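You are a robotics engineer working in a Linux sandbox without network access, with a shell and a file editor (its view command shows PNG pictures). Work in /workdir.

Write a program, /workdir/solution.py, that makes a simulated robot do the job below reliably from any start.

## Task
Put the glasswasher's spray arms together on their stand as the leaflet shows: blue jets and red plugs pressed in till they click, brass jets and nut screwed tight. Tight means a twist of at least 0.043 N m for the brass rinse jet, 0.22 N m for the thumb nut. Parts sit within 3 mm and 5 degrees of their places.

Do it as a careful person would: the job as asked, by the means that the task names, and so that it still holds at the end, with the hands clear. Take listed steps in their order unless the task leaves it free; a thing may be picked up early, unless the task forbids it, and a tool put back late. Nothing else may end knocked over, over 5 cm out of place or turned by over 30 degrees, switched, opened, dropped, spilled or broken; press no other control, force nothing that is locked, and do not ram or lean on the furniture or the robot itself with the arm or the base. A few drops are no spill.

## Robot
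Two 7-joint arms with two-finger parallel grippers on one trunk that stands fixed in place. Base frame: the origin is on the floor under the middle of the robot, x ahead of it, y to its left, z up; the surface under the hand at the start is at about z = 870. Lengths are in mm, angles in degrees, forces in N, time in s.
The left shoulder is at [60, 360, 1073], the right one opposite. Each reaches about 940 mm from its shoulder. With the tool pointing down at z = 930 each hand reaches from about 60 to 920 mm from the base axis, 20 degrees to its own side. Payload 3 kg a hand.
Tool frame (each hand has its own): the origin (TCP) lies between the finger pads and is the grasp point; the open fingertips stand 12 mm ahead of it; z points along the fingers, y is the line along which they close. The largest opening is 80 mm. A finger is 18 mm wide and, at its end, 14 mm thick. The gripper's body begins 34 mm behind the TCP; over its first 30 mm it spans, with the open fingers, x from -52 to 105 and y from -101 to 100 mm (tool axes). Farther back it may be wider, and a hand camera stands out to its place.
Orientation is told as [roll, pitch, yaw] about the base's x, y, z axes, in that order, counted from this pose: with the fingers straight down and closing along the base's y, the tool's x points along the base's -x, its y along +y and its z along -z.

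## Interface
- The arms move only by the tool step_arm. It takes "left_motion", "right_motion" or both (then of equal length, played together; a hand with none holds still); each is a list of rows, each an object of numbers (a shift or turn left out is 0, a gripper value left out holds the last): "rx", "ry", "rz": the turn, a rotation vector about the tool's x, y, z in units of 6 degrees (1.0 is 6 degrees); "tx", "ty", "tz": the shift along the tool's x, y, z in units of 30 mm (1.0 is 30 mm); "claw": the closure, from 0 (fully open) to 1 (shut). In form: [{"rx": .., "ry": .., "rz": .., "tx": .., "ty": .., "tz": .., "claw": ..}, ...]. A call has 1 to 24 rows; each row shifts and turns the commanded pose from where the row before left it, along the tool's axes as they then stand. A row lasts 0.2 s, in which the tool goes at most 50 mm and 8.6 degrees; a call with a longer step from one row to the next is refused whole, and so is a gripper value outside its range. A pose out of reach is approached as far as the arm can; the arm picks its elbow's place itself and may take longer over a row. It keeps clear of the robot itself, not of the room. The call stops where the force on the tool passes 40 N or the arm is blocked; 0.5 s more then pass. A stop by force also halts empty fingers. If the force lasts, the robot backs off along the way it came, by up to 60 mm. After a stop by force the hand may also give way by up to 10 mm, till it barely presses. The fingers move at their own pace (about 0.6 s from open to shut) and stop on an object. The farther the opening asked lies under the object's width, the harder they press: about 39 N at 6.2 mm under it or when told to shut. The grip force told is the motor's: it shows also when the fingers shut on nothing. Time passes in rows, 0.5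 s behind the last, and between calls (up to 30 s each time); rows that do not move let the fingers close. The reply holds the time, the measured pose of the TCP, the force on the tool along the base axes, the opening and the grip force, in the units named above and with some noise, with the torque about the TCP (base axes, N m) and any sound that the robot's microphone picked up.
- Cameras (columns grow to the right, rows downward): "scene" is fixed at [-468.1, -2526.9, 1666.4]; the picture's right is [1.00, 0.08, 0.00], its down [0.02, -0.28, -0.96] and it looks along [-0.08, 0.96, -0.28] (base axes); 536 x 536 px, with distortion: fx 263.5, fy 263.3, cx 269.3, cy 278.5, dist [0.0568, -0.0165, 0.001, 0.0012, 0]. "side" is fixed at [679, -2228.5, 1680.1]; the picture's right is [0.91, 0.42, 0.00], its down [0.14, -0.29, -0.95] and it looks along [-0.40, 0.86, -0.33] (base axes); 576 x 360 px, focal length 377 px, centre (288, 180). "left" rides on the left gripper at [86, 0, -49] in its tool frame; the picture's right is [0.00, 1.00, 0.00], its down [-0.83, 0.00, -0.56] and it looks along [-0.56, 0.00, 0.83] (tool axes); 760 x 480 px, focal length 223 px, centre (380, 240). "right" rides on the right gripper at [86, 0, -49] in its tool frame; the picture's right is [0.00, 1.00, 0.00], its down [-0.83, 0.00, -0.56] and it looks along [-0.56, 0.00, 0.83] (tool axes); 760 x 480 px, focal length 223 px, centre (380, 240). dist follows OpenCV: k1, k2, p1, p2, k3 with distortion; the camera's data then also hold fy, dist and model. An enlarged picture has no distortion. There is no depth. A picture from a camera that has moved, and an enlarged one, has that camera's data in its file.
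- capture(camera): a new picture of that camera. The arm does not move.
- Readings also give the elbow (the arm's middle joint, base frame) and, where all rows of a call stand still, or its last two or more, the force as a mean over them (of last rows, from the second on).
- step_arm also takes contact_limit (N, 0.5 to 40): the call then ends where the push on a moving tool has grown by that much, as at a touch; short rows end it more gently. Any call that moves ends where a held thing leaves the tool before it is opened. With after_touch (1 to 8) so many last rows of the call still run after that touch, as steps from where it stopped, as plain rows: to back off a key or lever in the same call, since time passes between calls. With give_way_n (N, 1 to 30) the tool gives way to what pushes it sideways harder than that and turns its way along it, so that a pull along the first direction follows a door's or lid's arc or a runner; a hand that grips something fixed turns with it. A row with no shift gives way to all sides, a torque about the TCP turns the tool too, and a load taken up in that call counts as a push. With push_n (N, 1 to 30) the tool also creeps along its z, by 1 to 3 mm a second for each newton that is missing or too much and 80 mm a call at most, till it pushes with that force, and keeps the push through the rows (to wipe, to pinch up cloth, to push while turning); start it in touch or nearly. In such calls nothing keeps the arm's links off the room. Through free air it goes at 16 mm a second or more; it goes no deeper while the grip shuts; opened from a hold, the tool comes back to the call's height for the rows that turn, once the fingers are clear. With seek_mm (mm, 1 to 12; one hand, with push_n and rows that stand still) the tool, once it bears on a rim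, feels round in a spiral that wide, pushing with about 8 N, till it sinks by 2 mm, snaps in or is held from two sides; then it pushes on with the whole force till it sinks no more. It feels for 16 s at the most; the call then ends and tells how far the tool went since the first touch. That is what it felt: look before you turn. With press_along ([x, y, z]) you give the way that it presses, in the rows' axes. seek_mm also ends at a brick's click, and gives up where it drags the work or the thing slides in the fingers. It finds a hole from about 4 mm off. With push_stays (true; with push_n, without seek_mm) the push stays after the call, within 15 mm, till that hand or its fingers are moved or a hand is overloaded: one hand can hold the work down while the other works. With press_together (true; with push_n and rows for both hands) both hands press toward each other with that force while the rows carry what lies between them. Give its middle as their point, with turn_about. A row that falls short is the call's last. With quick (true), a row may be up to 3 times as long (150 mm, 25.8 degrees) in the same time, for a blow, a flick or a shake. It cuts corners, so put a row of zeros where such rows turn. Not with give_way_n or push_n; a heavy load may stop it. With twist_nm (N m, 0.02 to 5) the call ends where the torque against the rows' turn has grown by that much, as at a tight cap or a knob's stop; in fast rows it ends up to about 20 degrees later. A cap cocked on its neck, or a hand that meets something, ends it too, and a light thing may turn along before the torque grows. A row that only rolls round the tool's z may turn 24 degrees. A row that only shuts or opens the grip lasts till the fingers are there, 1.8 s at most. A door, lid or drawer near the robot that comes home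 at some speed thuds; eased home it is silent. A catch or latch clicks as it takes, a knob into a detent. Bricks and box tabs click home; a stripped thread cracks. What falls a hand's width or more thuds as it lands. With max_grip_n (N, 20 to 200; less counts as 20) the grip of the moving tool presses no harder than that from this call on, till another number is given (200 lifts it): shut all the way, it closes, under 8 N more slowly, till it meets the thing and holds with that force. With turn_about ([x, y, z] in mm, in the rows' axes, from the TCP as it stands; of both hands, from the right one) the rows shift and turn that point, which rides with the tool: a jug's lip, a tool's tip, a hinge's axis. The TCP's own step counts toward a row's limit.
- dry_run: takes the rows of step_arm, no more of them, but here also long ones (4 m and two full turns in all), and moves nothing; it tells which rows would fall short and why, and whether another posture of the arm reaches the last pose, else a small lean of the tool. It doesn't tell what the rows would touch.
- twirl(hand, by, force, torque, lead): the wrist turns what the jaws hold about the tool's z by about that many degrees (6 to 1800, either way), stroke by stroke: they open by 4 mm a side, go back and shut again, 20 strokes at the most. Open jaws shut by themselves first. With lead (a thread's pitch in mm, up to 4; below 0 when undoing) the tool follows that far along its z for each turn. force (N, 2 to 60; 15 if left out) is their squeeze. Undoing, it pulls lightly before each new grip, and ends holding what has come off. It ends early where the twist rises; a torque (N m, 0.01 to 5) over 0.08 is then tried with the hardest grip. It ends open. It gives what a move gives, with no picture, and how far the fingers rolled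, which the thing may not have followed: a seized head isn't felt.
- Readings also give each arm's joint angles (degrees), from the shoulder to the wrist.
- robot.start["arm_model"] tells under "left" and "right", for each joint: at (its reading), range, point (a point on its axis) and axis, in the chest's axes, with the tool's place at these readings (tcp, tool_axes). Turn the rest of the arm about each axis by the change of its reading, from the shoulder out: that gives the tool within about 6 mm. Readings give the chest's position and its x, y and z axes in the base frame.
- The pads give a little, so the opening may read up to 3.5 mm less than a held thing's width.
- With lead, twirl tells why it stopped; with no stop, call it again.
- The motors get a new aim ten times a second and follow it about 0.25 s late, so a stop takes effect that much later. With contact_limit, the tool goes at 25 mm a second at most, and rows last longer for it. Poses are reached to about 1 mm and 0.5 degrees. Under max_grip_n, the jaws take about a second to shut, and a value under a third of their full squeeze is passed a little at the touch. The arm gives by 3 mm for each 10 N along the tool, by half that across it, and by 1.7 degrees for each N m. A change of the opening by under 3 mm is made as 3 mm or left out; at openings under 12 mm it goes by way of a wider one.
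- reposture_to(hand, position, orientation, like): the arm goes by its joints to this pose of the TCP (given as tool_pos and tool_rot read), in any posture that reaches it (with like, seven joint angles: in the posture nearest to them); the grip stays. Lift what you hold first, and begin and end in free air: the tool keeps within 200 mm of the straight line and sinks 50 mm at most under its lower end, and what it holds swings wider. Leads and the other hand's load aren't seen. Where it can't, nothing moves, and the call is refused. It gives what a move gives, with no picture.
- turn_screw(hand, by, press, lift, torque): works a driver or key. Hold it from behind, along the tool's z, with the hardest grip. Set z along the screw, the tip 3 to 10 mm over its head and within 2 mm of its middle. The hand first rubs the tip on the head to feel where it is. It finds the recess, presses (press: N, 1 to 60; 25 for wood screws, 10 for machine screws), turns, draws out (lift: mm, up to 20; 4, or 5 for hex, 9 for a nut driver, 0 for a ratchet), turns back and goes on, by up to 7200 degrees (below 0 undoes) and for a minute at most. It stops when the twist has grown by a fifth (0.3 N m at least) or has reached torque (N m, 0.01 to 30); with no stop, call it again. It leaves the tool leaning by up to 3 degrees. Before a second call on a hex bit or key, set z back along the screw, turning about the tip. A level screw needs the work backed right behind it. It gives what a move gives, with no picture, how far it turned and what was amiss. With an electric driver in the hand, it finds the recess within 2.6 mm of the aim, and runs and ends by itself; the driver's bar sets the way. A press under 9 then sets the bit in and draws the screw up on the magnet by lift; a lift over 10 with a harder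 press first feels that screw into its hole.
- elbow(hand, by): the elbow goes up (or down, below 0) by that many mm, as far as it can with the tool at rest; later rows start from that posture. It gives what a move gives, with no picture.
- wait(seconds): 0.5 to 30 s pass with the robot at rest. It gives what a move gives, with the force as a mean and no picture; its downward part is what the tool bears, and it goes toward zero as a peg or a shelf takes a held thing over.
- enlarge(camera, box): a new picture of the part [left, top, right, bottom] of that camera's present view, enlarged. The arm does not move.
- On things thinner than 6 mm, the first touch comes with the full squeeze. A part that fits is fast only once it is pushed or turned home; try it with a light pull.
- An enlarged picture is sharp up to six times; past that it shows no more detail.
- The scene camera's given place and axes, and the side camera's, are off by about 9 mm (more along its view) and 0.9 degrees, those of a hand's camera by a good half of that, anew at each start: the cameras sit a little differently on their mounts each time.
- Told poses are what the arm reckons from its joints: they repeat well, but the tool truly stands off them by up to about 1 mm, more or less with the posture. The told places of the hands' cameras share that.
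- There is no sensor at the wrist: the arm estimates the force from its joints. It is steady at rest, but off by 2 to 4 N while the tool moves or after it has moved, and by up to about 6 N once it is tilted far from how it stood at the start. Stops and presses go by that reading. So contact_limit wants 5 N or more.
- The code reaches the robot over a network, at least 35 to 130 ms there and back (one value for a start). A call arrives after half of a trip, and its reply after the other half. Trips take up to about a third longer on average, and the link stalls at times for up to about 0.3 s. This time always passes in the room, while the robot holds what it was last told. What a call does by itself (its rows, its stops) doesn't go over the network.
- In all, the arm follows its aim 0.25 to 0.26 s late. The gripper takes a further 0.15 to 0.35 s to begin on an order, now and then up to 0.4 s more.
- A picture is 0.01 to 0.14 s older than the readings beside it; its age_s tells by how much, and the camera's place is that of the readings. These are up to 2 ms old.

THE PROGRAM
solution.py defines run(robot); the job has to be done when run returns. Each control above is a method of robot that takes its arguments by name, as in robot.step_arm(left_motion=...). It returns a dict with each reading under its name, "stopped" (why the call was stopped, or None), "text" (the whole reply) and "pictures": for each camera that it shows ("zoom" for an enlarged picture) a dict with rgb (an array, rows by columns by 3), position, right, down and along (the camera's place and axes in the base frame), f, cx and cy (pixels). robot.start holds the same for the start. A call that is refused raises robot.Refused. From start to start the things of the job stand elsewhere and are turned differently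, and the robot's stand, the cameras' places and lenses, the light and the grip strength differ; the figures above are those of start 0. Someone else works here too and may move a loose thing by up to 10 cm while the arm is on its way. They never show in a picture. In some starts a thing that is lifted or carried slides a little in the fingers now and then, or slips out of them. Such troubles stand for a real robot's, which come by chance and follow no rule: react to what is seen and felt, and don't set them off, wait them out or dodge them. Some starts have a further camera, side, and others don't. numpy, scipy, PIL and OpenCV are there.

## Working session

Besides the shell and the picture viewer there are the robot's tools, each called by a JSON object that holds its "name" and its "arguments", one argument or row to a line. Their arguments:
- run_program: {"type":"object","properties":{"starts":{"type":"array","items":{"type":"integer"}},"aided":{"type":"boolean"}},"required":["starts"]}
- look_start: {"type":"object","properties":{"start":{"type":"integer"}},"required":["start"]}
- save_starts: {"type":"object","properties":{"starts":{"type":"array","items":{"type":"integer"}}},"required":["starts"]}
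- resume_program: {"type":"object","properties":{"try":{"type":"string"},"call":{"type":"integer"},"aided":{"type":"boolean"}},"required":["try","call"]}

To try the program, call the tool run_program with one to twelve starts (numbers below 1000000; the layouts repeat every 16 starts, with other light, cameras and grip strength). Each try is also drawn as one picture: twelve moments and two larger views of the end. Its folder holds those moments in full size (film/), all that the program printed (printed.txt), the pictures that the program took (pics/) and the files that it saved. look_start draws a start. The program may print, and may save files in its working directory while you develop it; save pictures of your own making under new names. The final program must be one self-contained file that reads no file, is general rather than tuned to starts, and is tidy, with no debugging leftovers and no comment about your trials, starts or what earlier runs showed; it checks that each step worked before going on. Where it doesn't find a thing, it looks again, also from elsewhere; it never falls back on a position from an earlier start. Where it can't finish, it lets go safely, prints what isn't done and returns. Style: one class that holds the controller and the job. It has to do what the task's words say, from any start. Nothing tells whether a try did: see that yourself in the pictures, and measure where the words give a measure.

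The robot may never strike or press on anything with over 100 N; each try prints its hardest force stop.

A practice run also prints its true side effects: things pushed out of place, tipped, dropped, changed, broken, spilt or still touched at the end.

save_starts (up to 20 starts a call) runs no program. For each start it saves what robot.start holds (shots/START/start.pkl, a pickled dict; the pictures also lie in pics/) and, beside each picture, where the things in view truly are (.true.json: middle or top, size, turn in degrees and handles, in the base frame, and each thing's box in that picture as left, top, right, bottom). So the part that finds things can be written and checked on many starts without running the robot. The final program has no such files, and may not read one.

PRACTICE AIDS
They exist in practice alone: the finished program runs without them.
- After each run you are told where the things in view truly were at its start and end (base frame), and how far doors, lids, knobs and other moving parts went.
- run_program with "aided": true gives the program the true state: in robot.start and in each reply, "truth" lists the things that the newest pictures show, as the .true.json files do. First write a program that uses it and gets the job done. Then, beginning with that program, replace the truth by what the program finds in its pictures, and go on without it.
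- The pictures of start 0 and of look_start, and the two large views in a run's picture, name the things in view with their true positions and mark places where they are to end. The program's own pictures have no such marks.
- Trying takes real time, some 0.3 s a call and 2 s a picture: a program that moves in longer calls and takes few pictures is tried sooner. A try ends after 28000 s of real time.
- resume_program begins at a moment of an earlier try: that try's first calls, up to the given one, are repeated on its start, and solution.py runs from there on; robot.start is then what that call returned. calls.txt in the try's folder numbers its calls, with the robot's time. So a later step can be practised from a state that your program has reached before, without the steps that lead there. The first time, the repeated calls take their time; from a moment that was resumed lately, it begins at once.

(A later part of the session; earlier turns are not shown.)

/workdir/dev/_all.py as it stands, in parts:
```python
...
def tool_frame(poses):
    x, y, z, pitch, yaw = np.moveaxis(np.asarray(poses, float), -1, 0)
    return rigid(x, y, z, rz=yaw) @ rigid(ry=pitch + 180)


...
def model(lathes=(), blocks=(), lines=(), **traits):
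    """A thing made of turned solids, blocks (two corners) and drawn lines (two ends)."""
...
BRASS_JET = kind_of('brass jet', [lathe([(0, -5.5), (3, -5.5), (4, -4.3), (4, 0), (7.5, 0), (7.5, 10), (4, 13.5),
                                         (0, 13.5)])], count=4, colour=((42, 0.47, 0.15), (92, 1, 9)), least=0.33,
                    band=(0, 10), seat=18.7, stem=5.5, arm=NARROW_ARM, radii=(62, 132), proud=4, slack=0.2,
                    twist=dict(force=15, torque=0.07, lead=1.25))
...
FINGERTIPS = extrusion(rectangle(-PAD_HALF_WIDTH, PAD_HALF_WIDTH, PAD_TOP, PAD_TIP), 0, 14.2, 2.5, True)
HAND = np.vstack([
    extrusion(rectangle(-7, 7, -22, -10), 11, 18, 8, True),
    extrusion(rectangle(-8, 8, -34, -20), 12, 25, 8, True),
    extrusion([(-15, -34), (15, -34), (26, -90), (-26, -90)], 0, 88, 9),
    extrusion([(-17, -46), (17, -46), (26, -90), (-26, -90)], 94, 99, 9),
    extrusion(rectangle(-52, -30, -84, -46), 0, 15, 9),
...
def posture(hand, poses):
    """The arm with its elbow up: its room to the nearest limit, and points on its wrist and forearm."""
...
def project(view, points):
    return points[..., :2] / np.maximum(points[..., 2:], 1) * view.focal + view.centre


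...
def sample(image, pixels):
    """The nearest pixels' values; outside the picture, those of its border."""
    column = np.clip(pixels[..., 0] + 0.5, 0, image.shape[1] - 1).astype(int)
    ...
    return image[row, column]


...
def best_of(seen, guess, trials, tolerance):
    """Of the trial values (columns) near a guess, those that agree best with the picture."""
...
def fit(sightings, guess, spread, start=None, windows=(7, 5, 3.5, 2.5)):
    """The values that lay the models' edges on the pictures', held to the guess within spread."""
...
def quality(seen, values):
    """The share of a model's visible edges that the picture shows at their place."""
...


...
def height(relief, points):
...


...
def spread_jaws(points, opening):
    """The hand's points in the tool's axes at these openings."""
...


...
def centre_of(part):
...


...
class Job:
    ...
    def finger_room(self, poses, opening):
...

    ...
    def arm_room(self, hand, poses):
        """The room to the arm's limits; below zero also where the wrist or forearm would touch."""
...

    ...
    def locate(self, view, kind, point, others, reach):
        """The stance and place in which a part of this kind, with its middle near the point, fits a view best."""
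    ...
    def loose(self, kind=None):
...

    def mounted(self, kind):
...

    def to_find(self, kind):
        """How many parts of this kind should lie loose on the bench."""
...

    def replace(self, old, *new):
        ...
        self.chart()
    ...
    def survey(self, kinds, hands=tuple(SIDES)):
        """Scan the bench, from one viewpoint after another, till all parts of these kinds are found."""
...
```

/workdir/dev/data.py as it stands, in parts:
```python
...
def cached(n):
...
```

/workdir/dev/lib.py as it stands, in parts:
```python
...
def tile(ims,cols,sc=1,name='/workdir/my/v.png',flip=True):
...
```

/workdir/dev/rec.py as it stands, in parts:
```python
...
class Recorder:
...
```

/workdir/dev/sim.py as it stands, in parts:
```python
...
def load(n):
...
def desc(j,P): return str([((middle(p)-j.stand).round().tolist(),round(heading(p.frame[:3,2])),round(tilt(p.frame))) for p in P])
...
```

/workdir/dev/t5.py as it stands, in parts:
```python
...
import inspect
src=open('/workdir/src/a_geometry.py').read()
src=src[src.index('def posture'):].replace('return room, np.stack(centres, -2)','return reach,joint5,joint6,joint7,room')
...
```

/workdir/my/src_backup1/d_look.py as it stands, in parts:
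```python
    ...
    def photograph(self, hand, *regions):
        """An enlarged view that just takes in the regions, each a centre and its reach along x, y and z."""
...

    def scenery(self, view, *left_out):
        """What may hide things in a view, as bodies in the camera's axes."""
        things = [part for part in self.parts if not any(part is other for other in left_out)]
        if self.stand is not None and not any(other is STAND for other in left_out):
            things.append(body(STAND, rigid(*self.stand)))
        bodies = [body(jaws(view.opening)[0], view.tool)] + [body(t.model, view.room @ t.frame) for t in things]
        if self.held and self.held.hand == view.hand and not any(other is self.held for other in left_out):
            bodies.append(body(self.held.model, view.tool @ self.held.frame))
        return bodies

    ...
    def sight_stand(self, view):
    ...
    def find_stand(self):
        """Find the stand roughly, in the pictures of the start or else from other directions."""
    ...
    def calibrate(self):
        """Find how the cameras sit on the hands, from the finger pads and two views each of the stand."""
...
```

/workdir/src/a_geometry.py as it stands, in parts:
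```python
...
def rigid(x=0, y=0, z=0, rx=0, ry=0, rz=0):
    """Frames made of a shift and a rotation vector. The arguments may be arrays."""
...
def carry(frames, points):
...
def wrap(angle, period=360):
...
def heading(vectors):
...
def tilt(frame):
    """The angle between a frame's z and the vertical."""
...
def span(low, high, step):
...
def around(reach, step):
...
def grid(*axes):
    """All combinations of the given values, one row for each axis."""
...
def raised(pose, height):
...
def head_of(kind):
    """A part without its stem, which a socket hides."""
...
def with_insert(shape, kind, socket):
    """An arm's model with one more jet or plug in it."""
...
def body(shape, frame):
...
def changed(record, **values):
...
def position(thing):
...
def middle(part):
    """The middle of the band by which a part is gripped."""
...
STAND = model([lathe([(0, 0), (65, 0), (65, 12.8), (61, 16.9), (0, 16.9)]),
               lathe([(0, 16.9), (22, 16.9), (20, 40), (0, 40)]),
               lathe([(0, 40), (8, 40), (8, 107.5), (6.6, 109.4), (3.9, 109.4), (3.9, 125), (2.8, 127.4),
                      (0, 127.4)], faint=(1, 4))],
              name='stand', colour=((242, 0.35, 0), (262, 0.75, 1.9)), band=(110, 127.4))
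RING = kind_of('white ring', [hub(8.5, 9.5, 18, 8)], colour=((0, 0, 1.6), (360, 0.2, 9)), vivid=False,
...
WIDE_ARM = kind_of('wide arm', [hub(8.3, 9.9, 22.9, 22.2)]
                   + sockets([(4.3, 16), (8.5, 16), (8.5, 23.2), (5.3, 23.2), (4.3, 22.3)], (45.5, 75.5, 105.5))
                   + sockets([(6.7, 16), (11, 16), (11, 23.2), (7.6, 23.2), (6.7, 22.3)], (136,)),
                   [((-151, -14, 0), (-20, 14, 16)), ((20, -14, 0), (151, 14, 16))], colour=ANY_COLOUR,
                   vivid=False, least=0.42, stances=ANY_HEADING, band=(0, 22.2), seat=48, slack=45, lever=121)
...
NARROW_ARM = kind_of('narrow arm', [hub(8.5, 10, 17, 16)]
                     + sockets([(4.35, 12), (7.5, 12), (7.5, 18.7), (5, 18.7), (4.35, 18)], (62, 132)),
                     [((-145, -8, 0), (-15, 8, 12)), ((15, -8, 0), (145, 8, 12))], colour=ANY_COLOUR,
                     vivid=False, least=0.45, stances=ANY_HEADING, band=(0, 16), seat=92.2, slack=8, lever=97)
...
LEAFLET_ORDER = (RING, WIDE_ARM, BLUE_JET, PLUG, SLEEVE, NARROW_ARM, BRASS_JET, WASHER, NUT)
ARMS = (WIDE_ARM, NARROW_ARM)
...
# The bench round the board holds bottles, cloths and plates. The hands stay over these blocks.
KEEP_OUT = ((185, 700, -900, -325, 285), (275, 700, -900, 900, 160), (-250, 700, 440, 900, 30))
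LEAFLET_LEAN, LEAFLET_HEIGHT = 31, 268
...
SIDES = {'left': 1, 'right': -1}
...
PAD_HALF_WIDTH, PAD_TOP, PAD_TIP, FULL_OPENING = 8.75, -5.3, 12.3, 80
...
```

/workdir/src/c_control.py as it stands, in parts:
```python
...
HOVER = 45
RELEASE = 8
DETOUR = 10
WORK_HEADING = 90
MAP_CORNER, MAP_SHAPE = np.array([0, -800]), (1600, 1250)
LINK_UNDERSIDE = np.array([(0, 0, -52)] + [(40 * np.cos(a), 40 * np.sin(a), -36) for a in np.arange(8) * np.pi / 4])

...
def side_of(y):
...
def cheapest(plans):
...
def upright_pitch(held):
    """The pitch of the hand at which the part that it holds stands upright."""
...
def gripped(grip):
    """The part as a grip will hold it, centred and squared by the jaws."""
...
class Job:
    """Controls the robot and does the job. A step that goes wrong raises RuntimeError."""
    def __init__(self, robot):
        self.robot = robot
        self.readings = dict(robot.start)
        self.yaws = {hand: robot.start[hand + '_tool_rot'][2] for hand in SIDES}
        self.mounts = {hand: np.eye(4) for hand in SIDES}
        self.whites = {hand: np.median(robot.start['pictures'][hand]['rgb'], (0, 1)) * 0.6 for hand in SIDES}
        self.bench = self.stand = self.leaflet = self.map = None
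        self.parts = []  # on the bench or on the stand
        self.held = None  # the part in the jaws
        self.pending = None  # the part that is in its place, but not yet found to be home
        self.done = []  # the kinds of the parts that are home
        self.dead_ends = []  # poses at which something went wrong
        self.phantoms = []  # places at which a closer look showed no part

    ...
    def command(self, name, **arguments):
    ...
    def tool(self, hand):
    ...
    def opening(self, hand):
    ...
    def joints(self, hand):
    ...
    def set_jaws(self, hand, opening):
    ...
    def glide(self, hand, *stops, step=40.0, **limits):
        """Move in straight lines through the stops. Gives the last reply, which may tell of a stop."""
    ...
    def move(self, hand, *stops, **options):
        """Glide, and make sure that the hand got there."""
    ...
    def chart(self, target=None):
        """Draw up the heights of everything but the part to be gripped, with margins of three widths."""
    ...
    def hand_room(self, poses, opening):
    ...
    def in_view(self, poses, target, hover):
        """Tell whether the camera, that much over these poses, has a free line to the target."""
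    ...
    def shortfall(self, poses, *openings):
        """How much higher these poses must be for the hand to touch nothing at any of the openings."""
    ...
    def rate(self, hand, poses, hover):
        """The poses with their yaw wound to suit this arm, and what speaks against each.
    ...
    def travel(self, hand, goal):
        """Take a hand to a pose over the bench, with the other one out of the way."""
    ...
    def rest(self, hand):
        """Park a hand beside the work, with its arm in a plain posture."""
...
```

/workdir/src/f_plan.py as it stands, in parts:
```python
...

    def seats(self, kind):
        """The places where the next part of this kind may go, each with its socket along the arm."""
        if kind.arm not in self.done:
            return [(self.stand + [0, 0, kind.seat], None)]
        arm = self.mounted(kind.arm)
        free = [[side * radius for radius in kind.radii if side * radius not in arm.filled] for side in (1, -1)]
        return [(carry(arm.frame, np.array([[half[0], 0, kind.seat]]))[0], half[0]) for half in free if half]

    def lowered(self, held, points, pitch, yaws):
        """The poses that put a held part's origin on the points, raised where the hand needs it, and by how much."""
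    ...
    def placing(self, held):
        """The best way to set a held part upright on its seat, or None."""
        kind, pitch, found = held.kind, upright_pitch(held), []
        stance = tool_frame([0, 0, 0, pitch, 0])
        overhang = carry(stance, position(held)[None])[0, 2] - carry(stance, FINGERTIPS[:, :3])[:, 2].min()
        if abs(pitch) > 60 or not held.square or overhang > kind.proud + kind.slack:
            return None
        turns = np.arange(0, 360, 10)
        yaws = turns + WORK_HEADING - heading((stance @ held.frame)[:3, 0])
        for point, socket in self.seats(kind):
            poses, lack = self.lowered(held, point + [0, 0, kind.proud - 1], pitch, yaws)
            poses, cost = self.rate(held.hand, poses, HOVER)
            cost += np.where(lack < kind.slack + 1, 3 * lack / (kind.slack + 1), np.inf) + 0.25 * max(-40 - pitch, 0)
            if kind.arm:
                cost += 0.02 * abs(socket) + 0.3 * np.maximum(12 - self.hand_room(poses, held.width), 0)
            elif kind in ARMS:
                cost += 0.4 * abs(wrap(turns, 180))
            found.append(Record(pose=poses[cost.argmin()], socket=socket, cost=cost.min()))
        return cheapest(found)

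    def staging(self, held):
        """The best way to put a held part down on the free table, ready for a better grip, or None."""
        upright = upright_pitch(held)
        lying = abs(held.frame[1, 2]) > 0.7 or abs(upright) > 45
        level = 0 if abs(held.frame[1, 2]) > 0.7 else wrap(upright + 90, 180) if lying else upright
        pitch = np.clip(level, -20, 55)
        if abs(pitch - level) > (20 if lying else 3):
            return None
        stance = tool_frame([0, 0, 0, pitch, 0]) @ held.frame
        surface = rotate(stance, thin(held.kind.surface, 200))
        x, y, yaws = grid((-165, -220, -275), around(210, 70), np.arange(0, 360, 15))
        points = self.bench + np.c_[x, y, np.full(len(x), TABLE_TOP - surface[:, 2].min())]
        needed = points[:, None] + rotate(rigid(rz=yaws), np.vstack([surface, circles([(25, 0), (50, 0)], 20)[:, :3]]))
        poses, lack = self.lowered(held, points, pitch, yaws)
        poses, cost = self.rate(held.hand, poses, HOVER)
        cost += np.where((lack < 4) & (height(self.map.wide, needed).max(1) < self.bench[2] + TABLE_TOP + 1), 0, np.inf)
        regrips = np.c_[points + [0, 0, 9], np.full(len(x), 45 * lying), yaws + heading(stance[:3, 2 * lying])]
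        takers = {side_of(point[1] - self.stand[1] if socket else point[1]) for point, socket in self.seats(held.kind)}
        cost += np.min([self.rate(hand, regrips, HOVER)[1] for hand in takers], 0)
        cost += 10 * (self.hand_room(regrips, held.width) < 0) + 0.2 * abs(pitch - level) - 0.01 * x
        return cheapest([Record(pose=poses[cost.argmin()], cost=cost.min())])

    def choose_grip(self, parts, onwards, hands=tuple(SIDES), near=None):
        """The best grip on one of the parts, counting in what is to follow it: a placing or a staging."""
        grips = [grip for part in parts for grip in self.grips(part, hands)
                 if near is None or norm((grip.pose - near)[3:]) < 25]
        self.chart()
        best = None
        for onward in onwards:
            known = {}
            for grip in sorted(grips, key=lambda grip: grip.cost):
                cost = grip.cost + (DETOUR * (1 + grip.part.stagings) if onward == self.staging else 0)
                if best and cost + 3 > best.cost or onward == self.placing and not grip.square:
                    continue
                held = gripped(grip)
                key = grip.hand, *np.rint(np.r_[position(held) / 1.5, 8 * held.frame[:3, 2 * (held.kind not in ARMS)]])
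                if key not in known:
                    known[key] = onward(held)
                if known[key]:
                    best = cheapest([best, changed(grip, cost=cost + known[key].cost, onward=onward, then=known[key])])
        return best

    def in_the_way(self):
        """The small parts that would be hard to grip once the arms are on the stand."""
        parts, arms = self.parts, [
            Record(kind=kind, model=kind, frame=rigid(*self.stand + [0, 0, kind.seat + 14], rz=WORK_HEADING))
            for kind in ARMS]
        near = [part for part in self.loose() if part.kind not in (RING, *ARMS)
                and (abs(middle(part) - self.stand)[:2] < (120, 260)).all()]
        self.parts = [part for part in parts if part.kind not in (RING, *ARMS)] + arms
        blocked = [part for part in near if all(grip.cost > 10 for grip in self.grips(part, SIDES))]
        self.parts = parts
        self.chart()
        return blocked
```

View /workdir/my/v.png

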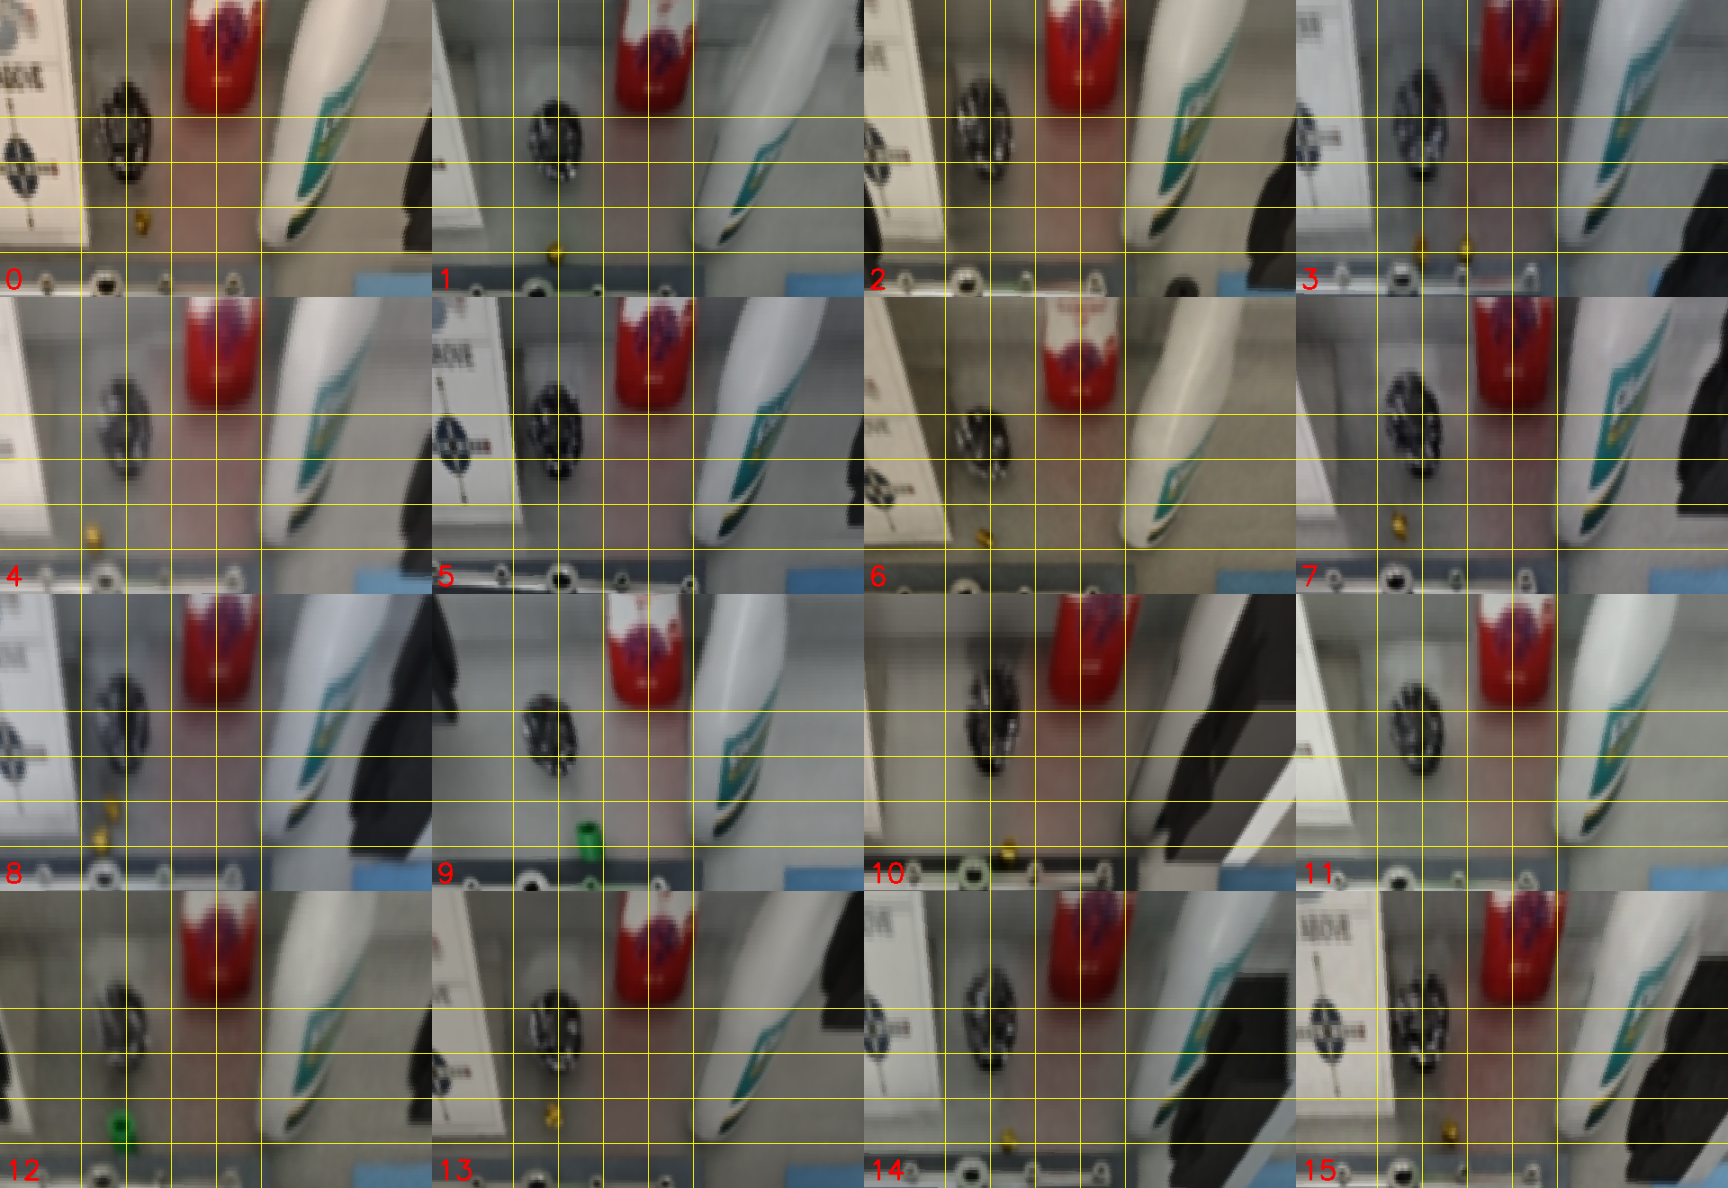

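```bash
cd /workdir && python - <<'EOF'
p='/workdir/src/a_geometry.py'; s=open(p).read()
s=s.replace("KEEP_OUT = ((185, 700, -900, -325, 285), (275, 700, -900, 900, 160), (-250, 700, 440, 900, 30))",
"KEEP_OUT = ((185, 700, -900, -325, 285), (270, 700, -900, 900, 55), (330, 700, -900, 900, 260),\n            (-250, 700, 440, 900, 30))")
s=s.replace("band=(110, 127.4))","band=(110, 127.4), top=127.4)")
open(p,'w').write(s)
p='/workdir/src/f_plan.py'; s=open(p).read()
s=s.replace('''        grips = [grip for part in parts for grip in self.grips(part, hands)
                 if near is None or norm((grip.pose - near)[3:]) < 25]
        self.chart()
''','''        grips = [grip for part in parts for grip in self.grips(part, hands)]
        if near is not None:
            grips = [changed(grip, cost=grip.cost + 0.15 * norm((grip.pose - near)[3:])) for grip in grips]
        self.chart()
''')
s=s.replace('''    def in_the_way(self):''','''    def station(self, part):
        """The best hand, and its pose with the fingers straight down, for work on a part in its place."""
        poses = np.array([[*self.seat_of(part) + [0, 0, PAD_TIP + part.kind.band[1]], 0, yaw] for yaw in range(0, 360, 10)])
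        lack = np.maximum(-self.hand_room(raised(poses, -10), 2 * part.kind.radius), 0)
        plans = []
        for hand in SIDES:
            wound, cost = self.rate(hand, poses, HOVER)
            cost += 0.5 * lack + 8 * ~self.in_view(wound, middle(part), HOVER) + 3 * (hand != part.hand)
            plans.append(Record(hand=hand, pose=wound[cost.argmin()], cost=cost.min()))
        return cheapest(plans)

    def swing(self, arm, turn):
        """The best hand and arc for turning a mounted arm, with the fingers astride its bar."""
        kind, plans, parts = arm.kind, [], self.parts
        self.replace(arm)
        level, width = kind.seat + kind.blocks[0, 1, 2] + 2.5, 2 * kind.blocks[0, 1, 1]
        for angle in {turn, turn - 180 * np.sign(turn) * (abs(turn) > 60)}:
            turns = np.linspace(0, angle, int(abs(angle) / 4) + 2)
            for end, flip in grid((0, 180), (0, 180)).T:
                ways = rigid(rz=heading(arm.frame[:3, 0]) + end + turns)[:, :3, 0]
                poses = np.c_[self.stand + [0, 0, level] + kind.lever * ways, 0 * turns, heading(ways) + flip]
                for hand in SIDES if self.shortfall(poses, width, width + 10).max() < 0 else ():
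                    wound, cost = self.rate(hand, poses, 0)
                    plans.append(Record(hand=hand, arc=wound, width=width, cost=cost.max() + 0.02 * abs(angle)
                                        + np.where(np.ptp(wound[:, 4]) > 180, np.inf, 0)))
        self.parts = parts
        self.chart()
        return cheapest(plans)

    def in_the_way(self):''')
s=s.replace('''    def seats(self, kind):
        """The places where the next part of this kind may go, each with its socket along the arm."""
        if kind.arm not in self.done:
            return [(self.stand + [0, 0, kind.seat], None)]
        arm = self.mounted(kind.arm)
        free = [[side * radius for radius in kind.radii if side * radius not in arm.filled] for side in (1, -1)]
        return [(carry(arm.frame, np.array([[half[0], 0, kind.seat]]))[0], half[0]) for half in free if half]
''','''    def seat(self, kind, socket):
        """The frame of a part that is home, on the spindle or in the socket that far along its arm."""
        return (self.mounted(kind.arm).frame if socket else rigid(*self.stand)) @ rigid(socket, 0, kind.seat)

    def free_sockets(self, kind):
        """The innermost free socket on each side of this kind's arm, or else 0 for the spindle."""
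        if kind.arm not in self.done:
            return [0]
        filled = self.mounted(kind.arm).filled
        halves = [[side * radius for radius in kind.radii if side * radius not in filled] for side in (1, -1)]
        return [half[0] for half in halves if half]
''')
s=s.replace('''        for point, socket in self.seats(kind):
            poses, lack = self.lowered(held, point + [0, 0, kind.proud - 1], pitch, yaws)''','''        for socket in self.free_sockets(kind):
            poses, lack = self.lowered(held, self.seat(kind, socket)[:3, 3] + [0, 0, kind.proud - 1], pitch, yaws)''')
s=s.replace('''        takers = {side_of(point[1] - self.stand[1] if socket else point[1]) for point, socket in self.seats(held.kind)}
''','''        takers = {side_of(self.seat(held.kind, socket)[1, 3] - self.stand[1] * bool(socket))
                  for socket in self.free_sockets(held.kind)}
''')
s=s.replace("*self.seat_of(part) + [0, 0, PAD_TIP + part.kind.band[1]], 0, yaw] for yaw in range(0, 360, 10)])","*position(part) + [0, 0, PAD_TIP + part.kind.band[1]], 0, yaw] for yaw in range(0, 360, 10)])")
open(p,'w').write(s)
EOF
cat > src/g_close.py <<'EOF'

    # ------------------------------------------------------------ looking closely

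    def look_at_loose(self, hand, part):
        """Find a loose part anew from close by."""
        kind = part.kind
        view = self.photograph(hand, (middle(part), np.full(3, 60 if kind in ARMS else kind.radius + 8)))
        others = self.scenery(view, part)
        if kind in ARMS:
            trials = grid(around(8, 1), around(8, 1), [0], [0], [0], around(3, 1))
            found = refit(view, view.room, part, others, (3, 3, 0.5, 0.05, 0.05, 3), trials, 1)
        else:
            found = changed(self.locate(view, kind, middle(part), others, 9), stagings=part.stagings)
        if found.score < 0.8 * kind.least:
            self.phantoms.append(middle(part))
            self.replace(part)
            raise RuntimeError(f'the {kind.name} is not where it was')
        self.replace(part, found)
        return found

    def look_at_held(self):
        """Measure how the part sits between the fingers."""
        held = self.held
        centre = carry(self.tool(held.hand), middle(held)[None])[0]
        view = self.photograph(held.hand, (centre, np.full(3, held.kind.radius + 6)))
        trials = grid(around(7, 0.7), [0], around(7, 0.7), [0], around(20, 5), [0])
        found = refit(view, view.tool, held, self.scenery(view, held), (3, 0.3, 3, 2, 6, 2), trials, 0.6)
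        held.frame = found.frame
        if found.score < 0.2:
            held.misses += 1
            raise RuntimeError(f'the {held.kind.name} does not sit well between the fingers')

    def look_at_spindle(self, view):
        """The frame of the stand as a view shows it."""
        trials = grid(around(3, 0.5), around(3, 0.5), [0], [0], [0], [0])
        found = refit(view, view.room, body(STAND, rigid(*self.stand)), self.scenery(view, STAND, self.pending),
                      (2, 2, 0.3, 0.2, 0.2, 0.01), trials, 0.7)
        if found.score < 0.2:
            raise RuntimeError('the stand is not where it was')
        return found.frame

    def look_at_arm(self, view, arm, reach):
        """Measure how an arm has spun, by up to reach, and rocked on the spindle."""
        frame = rigid(*self.stand + [0, 0, arm.kind.seat], rz=heading(arm.frame[:3, 0]))
        spin, rock = grid(around(reach, 0.5), around(4, 1))
        turns = Rotation.from_matrix((rigid(rz=spin) @ frame @ rigid(ry=rock) @ inv(frame))[:, :3, :3])
        trials = np.r_[np.zeros((3, len(spin))), turns.as_rotvec(degrees=True).T]
        found = refit(view, view.room, changed(arm, frame=frame), self.scenery(view, arm),
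                      (0.7, 0.7, 0.5, 2, 2, reach), trials, 1)
        if found.score < 0.2:
            raise RuntimeError(f'the {arm.kind.name} is not as it was')
        arm.frame = found.frame

    def look_at_seat(self, hand, kind, socket):
        """Take a picture of a seat. Gives the view and the seat's frame as it shows there."""
        if socket:
            view = self.photograph(hand, (self.seat(kind, socket)[:3, 3], (40, 40, 15)))
            self.look_at_arm(view, self.mounted(kind.arm), 8)
            return view, self.seat(kind, socket)
        view = self.photograph(hand, (self.stand + [0, 0, 15], (50, 50, 0)), (self.stand + [0, 0, 120], (25, 25, 20)))
        return view, self.look_at_spindle(view) @ rigid(z=kind.seat)

    def measure_gap(self, hand):
        """Find the part that was put in its place. Gives how far it stands over its seat."""
        part, kind = self.pending, self.pending.kind
        view, seat = self.look_at_seat(hand, kind, part.socket)
        guess = changed(part, frame=seat @ rigid(rz=heading(part.frame[:3, 0]) * (kind in ARMS)))
        trials = grid([0], [0], span(-1, kind.proud + kind.slack + 6, 0.3), [0], [0], around(8 * (kind in ARMS), 1))
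        found = refit(view, view.room, guess, self.scenery(view, part), (0.3, 0.3, 9, 3, 3, 5), trials, 0.5)
        if found.score < 0.25:
            part.misses += 1
            self.dead_ends.append(self.pose(hand))
            raise RuntimeError(f'the {kind.name} does not show in its place')
        part.frame = found.frame
        return (inv(seat) @ found.frame)[2, 3]

    def inspect(self):
        """Look down on the stand, and measure anew where it is and how its arms stand."""
        hand = side_of(self.stand[1])
        self.travel(hand, np.r_[self.stand + [-30, 70 * SIDES[hand], 250], 0, 0])
        view = self.photograph(hand, (self.stand + [0, 0, 70], (150, 150, 50)))
        seen = self.sight_stand(view)
        place = best_of(seen, self.stand, self.stand[:, None] + grid(around(40, 1.5), around(40, 1.5), [0]), 2)
        place = fit([seen], place, (5, 5, 0.05))
        if quality(seen, place) > 0.25 and norm(place - self.stand) > 2.5:
            self.stand = place
        for kind in ARMS[::-1]:
            if kind in self.done:
                self.look_at_arm(view, self.mounted(kind), 90)
        self.chart()
EOF
cat > src/h_act.py <<'EOF'

    # ------------------------------------------------------------ handling the parts

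    def rise(self, hand, distance):
        """Go straight up. After a push the first try falls short by what the arm gave."""
        goal = raised(self.pose(hand), distance)
        for _ in range(2):
            if self.pose(hand)[2] < goal[2] - 3:
                stopped = self.glide(hand, goal, step=20)['stopped']
                if stopped:
                    raise RuntimeError(f'the {hand} hand was stopped: {stopped}')

    def lower(self, hand, goal, feel, push=8):
        """Come straight down to a pose, feeling the last of the way. Gives how far short the hand stopped."""
        self.move(hand, raised(goal, max(self.pose(hand)[2] - goal[2], feel)), raised(goal, feel))
        self.glide(hand, goal, step=np.clip(feel / 8, 1.5, 4), contact_limit=push)
        return self.pose(hand)[2] - goal[2]

    def fail_at(self, hand, pose, trouble):
        """Back off from a pose, keep away from it hereafter, and report the trouble."""
        self.dead_ends.append(pose)
        self.rise(hand, HOVER)
        raise RuntimeError(trouble)

    def pick(self, grip):
        """Look at a part from over the grip, settle the grip on what shows, and lift the part."""
        hand, name = grip.hand, grip.part.kind.name
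        self.set_jaws(hand, grip.opening)
        for _ in range(3):
            first = grip.pose
            self.travel(hand, raised(first, HOVER))
            grip = self.choose_grip([self.look_at_loose(hand, grip.part)], grip.onwards, [hand], first)
            if grip is None:
                raise RuntimeError(f'the {name} lies otherwise than it seemed')
            if norm(grip.pose - first) < 12:
                break
        else:
            self.travel(hand, raised(grip.pose, HOVER))
        if abs(self.opening(hand) - grip.opening) > 1:
            self.set_jaws(hand, grip.opening + 7)
            self.set_jaws(hand, grip.opening)
        if self.lower(hand, grip.pose, 20) > 3:
            self.fail_at(hand, grip.pose, f'the fingers met something beside the {name}')
        self.set_jaws(hand, 0)
        width = self.opening(hand) + PAD_GIVE
        if width < 0.65 * grip.width:
            self.set_jaws(hand, grip.opening)
            self.fail_at(hand, grip.pose, f'the fingers missed the {name}')
        self.held = gripped(changed(grip, pose=self.pose(hand), width=width,
                                    square=grip.square and abs(width - grip.width) < 2))
        self.replace(grip.part)
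        self.rise(hand, 25)

    def let_go(self, part):
        """Open the fingers round the held part, which is then known as given, and rise from it."""
        hand, width = self.held.hand, self.held.width
        self.set_jaws(hand, width + RELEASE)
        self.held = None
        self.replace(None, part)
        self.rise(hand, HOVER)

    def put_down(self):
        """Lay the held part on the free table."""
        held, plan = self.held, self.staging(self.held)
        if plan is None:
            raise RuntimeError(f'there is no place to put the {held.kind.name} down')
        self.travel(held.hand, raised(plan.pose, 25))
        self.lower(held.hand, plan.pose, 14)
        self.let_go(changed(held, frame=self.tool(held.hand) @ held.frame, stagings=held.stagings + 1))

    def put_in(self, plan):
        """Line the held part up with its seat by sight, lower it there and let it go."""
        held, hand, kind = self.held, self.held.hand, self.held.kind
        entry = (kind.stem if kind.arm else STAND.top - kind.seat) - (kind.proud - 1)
        self.travel(hand, raised(plan.pose, entry - plan.lack + 16))
        self.look_at_held()
        aim = self.look_at_seat(hand, kind, plan.socket)[1][:3, 3] + [0, 0, kind.proud - 1]
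        self.chart()
        (goal,), (lack,) = self.lowered(held, aim, upright_pitch(held), plan.pose[4:])
        held.misses += 1
        if lack > kind.slack + 2.2 or norm(goal - plan.pose) > 15:
            raise RuntimeError(f'the {kind.name} has shifted between the fingers')
        if self.lower(hand, raised(goal, -min(lack, 1)), entry - lack + 5, 9) > 3.5:
            self.fail_at(hand, goal, f'the {kind.name} did not go in')
        self.pending = changed(held, model=head_of(kind), fitted=True, socket=plan.socket, filled=[], misses=0,
                               frame=rigid(*aim + [0, 0, 1], rz=heading((self.tool(hand) @ held.frame)[:3, 0])))
        self.let_go(self.pending)

    def press(self, hand, pose):
        """Push on a jet or plug with the shut fingers, harder and harder, till it clicks. Tells whether it did."""
        self.set_jaws(hand, 0)
        for push in (22, 28, 34):
            self.move(hand, raised(pose, 10), raised(pose, 3))
            reply = self.glide(hand, raised(pose, -26), step=2, contact_limit=push)
            self.rise(hand, pose[2] + 10 - self.pose(hand)[2])
            if 'snap' in str(reply.get('heard')):
                return True
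        return False

    def screw(self, hand, pose, kind):
        """Turn a jet or the nut till the twist rises, and try that again. Tells whether it is tight."""
        if self.lower(hand, pose, 12) > 3:
            self.fail_at(hand, pose, f'the fingers met something beside the {kind.name}')
        tight = 0
        for _ in range(8):
            before = self.joints(hand)[6]
            reply = self.command('twirl', hand=hand, by=1800, **kind.twist)
            self.yaws[hand] += SIDES[hand] * (self.joints(hand)[6] - before)
            tight = tight + 1 if 'twist' in str(reply['stopped']) else 0
            if tight == 2 or reply['stopped'] and not tight:
                break
        return tight == 2

    def secure(self):
        """Press or screw home the part that was put in its place, if it takes that, and see that it is home."""
        part, kind, hand, fast = self.pending, self.pending.kind, self.pending.hand, True
        if kind.proud or part.misses:
            plan = self.station(part)
            if plan is None:
                raise RuntimeError(f'the {kind.name} is out of reach')
            hand = plan.hand
            self.set_jaws(hand, 2 * kind.radius + 9)
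            self.travel(hand, raised(plan.pose, 25))
        gap = self.measure_gap(hand)
        if kind.proud:
            level = kind.band[0] + 0.6 if kind.twist else kind.lathes[0].top
            pose = np.r_[position(part) + [0, 0, level + PAD_TIP], plan.pose[3:]]
            fast = self.screw(hand, pose, kind) if kind.twist else self.press(hand, pose)
            self.move(hand, raised(np.r_[pose[:3], self.pose(hand)[3:]], 25))
            self.travel(hand, raised(pose, 25))
            gap = self.measure_gap(hand)
        if gap > (2 if fast else 0.5) or kind.twist and not fast:
            part.misses += 1
            raise RuntimeError(f'the {kind.name} is not home')
        self.pending = None
        self.done.append(kind)
        if part.socket:
            arm = self.mounted(kind.arm)
            arm.model, arm.filled = with_insert(arm.model, kind, part.socket), [*arm.filled, part.socket]
            self.replace(part)

    def turn_arm(self, kind, turn):
        """Turn a mounted arm on the spindle, with the fingers astride its bar."""
        arm = self.mounted(kind)
        plan = self.swing(arm, turn)
        if plan is None:
            raise RuntimeError(f'the {kind.name} cannot be turned')
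        hand = plan.hand
        self.set_jaws(hand, plan.width + 10)
        self.travel(hand, raised(plan.arc[0], 30))
        if self.lower(hand, plan.arc[0], 24) > 3:
            self.fail_at(hand, plan.arc[0], f'the fingers met the {kind.name}')
        self.set_jaws(hand, plan.width + 1)
        self.move(hand, *plan.arc[1:], contact_limit=12)
        self.set_jaws(hand, plan.width + 10)
        arm.frame = rigid(*position(arm), rz=heading(arm.frame[:3, 0]) + plan.arc[-1, 4] - plan.arc[0, 4])
        self.chart()
        self.rise(hand, HOVER)

    def arrange(self, wide, narrow, tolerance):
        """Turn the mounted arms to these headings. The wide one can be reached only while they cross."""
        for _ in range(12):
            self.inspect()
            now = {kind.name: heading(self.mounted(kind).frame[:3, 0]) for kind in ARMS if kind in self.done}
            wide_turn = wrap(wide - now[WIDE_ARM.name], 180)
            to_cross = wrap(now[WIDE_ARM.name] + 90 - now.get(NARROW_ARM.name, now[WIDE_ARM.name] + 90), 180)
            narrow_turn = wrap(narrow - now.get(NARROW_ARM.name, narrow), 180)
            if abs(wide_turn) <= tolerance and abs(narrow_turn) <= tolerance:
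                return
            if abs(wide_turn) <= tolerance:
                self.turn_arm(NARROW_ARM, narrow_turn)
            elif abs(to_cross) > 15:
                self.turn_arm(NARROW_ARM, to_cross)
            else:
                self.turn_arm(WIDE_ARM, np.clip(wide_turn, -35, 35) if NARROW_ARM in self.done else wide_turn)
        raise RuntimeError('the arms do not stay as they are turned')

    # ------------------------------------------------------------ the course of the work

    def next_kind(self):
        return next((kind for kind in LEAFLET_ORDER if self.done.count(kind) < kind.count), None)

    def advance(self):
        """Take the next step that the state of the work calls for."""
        kind = self.next_kind()
        if self.map is None:
            self.find_stand()
            self.chart()
        elif not self.calibrated:
            self.calibrate()
            self.calibrated = True
            self.survey(LEAFLET_ORDER, tuple(SIDES))
        elif self.pending:
            self.secure()
        elif self.held:
            plan = self.held.kind is kind and self.held.misses < 3 and self.placing(self.held)
            if plan:
                self.put_in(plan)
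            else:
                self.put_down()
        elif kind:
            self.fetch(kind)
        else:
            self.arrange(WORK_HEADING, WORK_HEADING - 90, 2)
            self.finished = True

    def fetch(self, kind):
        """Pick up a part of this kind, after laying aside what the arms would come to cover."""
        grip = (kind is WIDE_ARM and self.choose_grip(self.in_the_way(), [self.staging])
                or self.choose_grip(self.loose(kind), [self.placing, self.staging]))
        if grip is None:
            raise RuntimeError(f'no {kind.name} is to be reached' if self.loose(kind) else f'no {kind.name} is to be seen')
        self.pick(grip)

    def recover(self):
        """After a setback, see what is still in the jaws or in its place, and look for what is not."""
        hand = min(SIDES, key=lambda hand: norm(self.pose(hand)[:3] - self.stand))
        if self.held and self.opening(self.held.hand) < self.held.width - 6:
            self.held = None
        if self.pending and self.pending.misses > 2:
            self.replace(self.pending)
            self.pending = None
        if self.held or not self.calibrated:
            return
        self.inspect()
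        kind = self.next_kind()
        if kind and len(self.loose(kind)) < self.to_find(kind):
            self.survey([kind], sorted(SIDES, key=lambda other: other != hand))

    def work(self):
        """Go on step by step till all is done, or till the setbacks at one part become too many."""
        setbacks, troubled = {}, False
        while not self.finished and setbacks.get(len(self.done), 0) < PATIENCE:
            try:
                if troubled:
                    troubled = False
                    self.recover()
                self.advance()
            except RuntimeError as trouble:
                print(f'Setback: {trouble}.')
                setbacks[len(self.done)], troubled = setbacks.get(len(self.done), 0) + 1, True

    def withdraw(self):
        """Put down what is still held and take both hands away."""
        for step in (lambda: self.held and self.put_down(), *(lambda hand=hand: self.rest(hand) for hand in SIDES)):
            try:
                if self.map:
                    step()
            except RuntimeError as trouble:
                print(f'While withdrawing: {trouble}.')

    def run(self):
        self.work()
        self.withdraw()
        left = [f'{kind.count - self.done.count(kind)} x {kind.name}' for kind in LEAFLET_ORDER
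                if self.done.count(kind) < kind.count]
        print('The spray arms are assembled.' if self.finished else
              'Not done: ' + ', '.join([*left, 'setting the arms crosswise']) + '.')


def run(robot):
    Job(robot).run()
EOF
python - <<'EOF'
p='/workdir/src/c_control.py'; s=open(p).read()
s=s.replace("DETOUR = 10\n","DETOUR = 10\nPATIENCE = 8\nPAD_GIVE = 1.2\n")
s=s.replace("        self.parts = []  #","        self.calibrated = self.finished = False\n        self.parts = []  #")
open(p,'w').write(s)
p='/workdir/src/f_plan.py'; s=open(p).read()
s=s.replace("socket=socket, cost=cost.min()))","lack=lack[cost.argmin()], socket=socket, cost=cost.min()))")
s=s.replace("onward=onward, then=known[key])","onwards=onwards, onward=onward, then=known[key])")
open(p,'w').write(s)
p='/workdir/src/d_look.py'; s=open(p).read()
print([l for l in s.split('\n') if 'left_out' in l])
EOF
cat > dev/full.py <<'EOF'
T0 = time.time()
def watch(j):
    def rel(p): return np.r_[np.array(p[:3]) - j.stand, p[3:]].round(1).tolist()
    def say(*a): print(f"[{j.robot.n} {j.readings['time_s']:.0f}s]", *a, flush=True)
    def wrap_method(name, before=None, after=None):
        f = getattr(j, name)
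        def g(*a, **k):
            if before: before(*a, **k)
            o = f(*a, **k)
            if after: after(o, *a, **k)
            return o
        setattr(j, name, g)
    D = lambda p: f'{p.kind.name} {rel(middle(p))} t{tilt(p.frame):.0f} h{heading(p.frame[:3, 2 * (p.kind not in ARMS)]):.0f} s{p.score:.2f}'
    wrap_method('pick', lambda g: say('PICK', D(g.part), g.hand, rel(g.pose), f'o{g.opening:.0f} c{g.cost:.0f}', g.onward.__name__), lambda o, g: say('  got', rel(j.pose(g.hand)), f'w{j.held.width:.1f}', j.held.square))
    wrap_method('look_at_loose', None, lambda o, *a: say('  seen', D(o)))
    H = lambda: f'{position(j.held).round(1).tolist()} p{upright_pitch(j.held):.1f} y{np.degrees(j.held.frame[1, 2]):.1f}'
    def held_before(): j._h = H()
    wrap_method('look_at_held', held_before, lambda o: say('  held', j._h, '->', H(), f's{LAST[0]:.2f}'))
    wrap_method('put_in', lambda p: say('IN', p.socket, rel(p.pose), f'lack{p.lack:.1f}'))
    wrap_method('put_down', lambda: say('DOWN'))
    wrap_method('look_at_seat', None, lambda o, h, k, s: say('  seat', rel(o[1][:3, 3]), f't{tilt(o[1]):.1f} h{heading(o[1][:3, 0]):.1f} s{LAST[0]:.2f}'))
    wrap_method('lower', None, lambda o, h, g, *a: say('  lower', f'{o:.1f}', np.round(j.pose(h) - g, 1)[:2].tolist(), j.readings[h + '_force'], 'STOP' if j.readings['stopped'] else ''))
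    wrap_method('measure_gap', None, lambda o, h: say('  gap', f'{o:.2f} t{tilt(j.pending.frame):.1f} s{LAST[0]:.2f}'))
    wrap_method('press', None, lambda o, *a: say('  press', a[0], o))
    wrap_method('screw', None, lambda o, *a: say('  screw', a[0], o))
    wrap_method('turn_arm', lambda k, t: say('TURN', k.name, round(float(t), 1)))
    wrap_method('inspect', None, lambda o: say('  inspect', (j.stand - j.bench).round(1), [f'{heading(j.mounted(k).frame[:3, 0]):.1f}/{tilt(j.mounted(k).frame):.1f}' for k in ARMS if k in j.done], f's{LAST[0]:.2f}'))
    wrap_method('survey', None, lambda o, *a: say('SURVEY', j.stand.round(1), 'missing', [k.name for k in LEAFLET_ORDER if len(j.loose(k)) < j.to_find(k)]))
    wrap_method('unwind', lambda h: say('  unwind', h))
    def cmd(o, name, **k):
        if name == 'twirl': say('  twirl', o.get('fingers rolled'), o.get('strokes'), o['stopped'], o.get('heard', ''))
        elif o.get('heard') and 'snap' not in str(o['heard']) or o.get('stopped') and 'contact_limit' not in k: say('  !!', name, o.get('heard'), o.get('stopped'))
    wrap_method('command', None, cmd)
    def snap(*a):
        pickle.dump((j.robot.n, {k: v for k, v in vars(j).items() if k in STATE}), SNAPS); SNAPS.flush()
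    wrap_method('advance', snap)
STATE = 'yaws mounts whites bench stand leaflet calibrated finished parts held pending done dead_ends phantoms'.split()
LAST = [0]; _refit = refit
def refit(*a, **k):
    o = _refit(*a, **k); LAST[0] = o.score; return o
class _P(pickle.Pickler):
    def persistent_id(s, o):
        return next((k.name for k in LEAFLET_ORDER if k is o), None) if isinstance(o, Record) else None
def run(robot):
    global SNAPS
    SNAPS = open('snaps.pkl', 'wb')
    import io
    def dump(o, f):
        if f is SNAPS: _P(f).dump(o)
        else: _dump(o, f)
    _dump = pickle.dump; pickle.dump = dump
    j = Job(Recorder(robot)); watch(j)
    try: j.run()
    except Exception: traceback.print_exc(file=__import__('sys').stdout)
    print('time', j.readings['time_s'], 'real', round(time.time() - T0), 'calls', j.robot.n)
EOF
sh dev/mk2.sh full; cd dev; export OMP_NUM_THREADS=1; python sim.py 8
```

```text
['    def scenery(self, view, *left_out):', '        things = [part for part in self.parts if not any(part is other for other in left_out)]', '        if self.stand is not None and not any(other is STAND for other in left_out):', '        if self.held and self.held.hand == view.hand and not any(other is self.held for other in left_out):']
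1710 solution.py
8 [ 706. -126.] 53s whR0+3 wiL6+4 blL*0+3 blR8+4 blL*0+3 blR8+4 blL*/3+4 blR8+5 blL*/3+4 blL6+11 blR*/4+5 blL7+6 blR*8+4 blL7+6 reL1+3 reL*2+3 reR0+6 grR1+2 naR1+1 brR9+3 brR*/7+3 brL7+6 brR*/7+3 brL7+7 
   !!brass jet none [([230.0, -188.0, -0.0], -129, 89)]
 waR0+3 thR2+0
```

```bash
cd /workdir/dev; cat > t22.py <<'EOF'
from sim import *
j=load(8); p=[p for p in j.loose(BRASS_JET) if middle(p)[0]-j.stand[0]>200][0]
print(desc(j,j.loose(BRASS_JET)))
j.parts=[p]
G=sorted(j.grips(p,SIDES),key=lambda g:g.cost); print(len(G))
for g in G[:5]: print(g.hand,rel(j,g.pose),g.cost)
j.chart(p); c=centre_of(p)
for yaw in (0,171,181,191):
  for pt in ((-25,-15) if yaw<90 else (25,30,35,40,45)):
    q=np.r_[c+[0,0,9],pt,yaw]; pts=carry(tool_frame(q),spread_jaws(HAND,30)); k=(pts[:,2]-height(j.map.near,pts)).argmin()
    fp=carry(tool_frame(q),spread_jaws(FINGERTIPS,30)); kf=(fp[:,2]-height(j.map.close,fp)).argmin()
    print(yaw,pt,round(float(j.hand_room(q,30))),(pts[k]-j.stand).round(),round(float(j.finger_room(q,30))),(fp[kf]-j.stand).round(),round(float(posture('right',q)[0])),round(float(j.arm_room('right',q))),round(float(j.arm_room('right',raised(q,45)))))
EOF
export OMP_NUM_THREADS=1; python t22.py
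```

```text
[([230.0, -188.0, -0.0], -129, 89), ([195.0, -175.0, -0.0], -96, 92), ([-76.0, -178.0, 8.0], -53, 90), ([40.0, -374.0, -0.0], -1, 90)]
0
0 -25 -33 [ 232. -161.   21.] -63 [ 243. -160.    1.] -3 -3 -2
0 -15 -37 [ 234. -161.   20.] -62 [ 242. -160.   -1.] -31 -31 -31
171 25 -42 [ 237. -155.   21.] -69 [ 248. -160.    1.] -4 -4 -4
171 30 -40 [ 236. -155.   21.] -69 [ 248. -160.    2.] 7 7 9
171 35 -39 [ 235. -154.   21.] -68 [ 247. -160.    2.] 16 16 19
171 40 -37 [ 234. -154.   21.] -69 [ 249. -161.    5.] 16 16 21
171 45 -36 [ 233. -154.   21.] -68 [ 250. -161.    6.] 5 5 9
181 25 -32 [ 232. -161.   21.] -60 [ 243. -160.    1.] -3 -3 -2
181 30 -30 [ 231. -161.   21.] -62 [ 244. -160.    2.] 9 9 11
181 35 -29 [ 230. -161.   21.] -60 [ 244. -160.    4.] 18 18 21
181 40 -27 [ 229. -161.   21.] -60 [ 244. -160.    5.] 8 8 14
181 45 -26 [ 228. -161.   21.] -59 [ 243. -160.    5.] -7 -7 -2
191 25 -73 [ 295. -165.   84.] -54 [ 238. -161.    1.] -3 -3 -3
191 30 -54 [ 286. -158.   90.] -55 [ 239. -160.    2.] 3 3 4
191 35 -38 [ 279. -159.   95.] -54 [ 240. -160.    4.] 0 0 1
191 40 -21 [ 272. -161.   99.] -52 [ 240. -160.    5.] -7 -7 -4
191 45 -19 [ 223. -162.   21.] -52 [ 240. -160.    6.] -27 -27 -17
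```

```bash
cd /workdir/dev; cat > t23.py <<'EOF'
from sim import *
ims=[]
for n in range(16):
    j,view,N=cached(n); j.chart(); e=j.leaflet.model.blocks[0,0,1]
    U,Y=grid(np.arange(80,-20,-.5),np.arange(e+50,e-30,-.5))
    P=carry(j.leaflet.frame,np.c_[0*U+1.7,Y,U]); row=[]
    for k in (5,11):
        v=view(k); im=sample(bgr(v),project(v,carry(v.room,P))).reshape(200,160,3).copy()
        cv2.line(im,(100,0),(100,200),(0,255,255),1); cv2.line(im,(0,160),(160,160),(0,255,255),1); row.append(im)
    cv2.putText(im,str(n),(125,190),0,.6,(0,0,255),2); ims+=row
tile(ims,8,1.2,flip=False)
EOF
export OMP_NUM_THREADS=1; python t23.py
```

```text
(no output)
```

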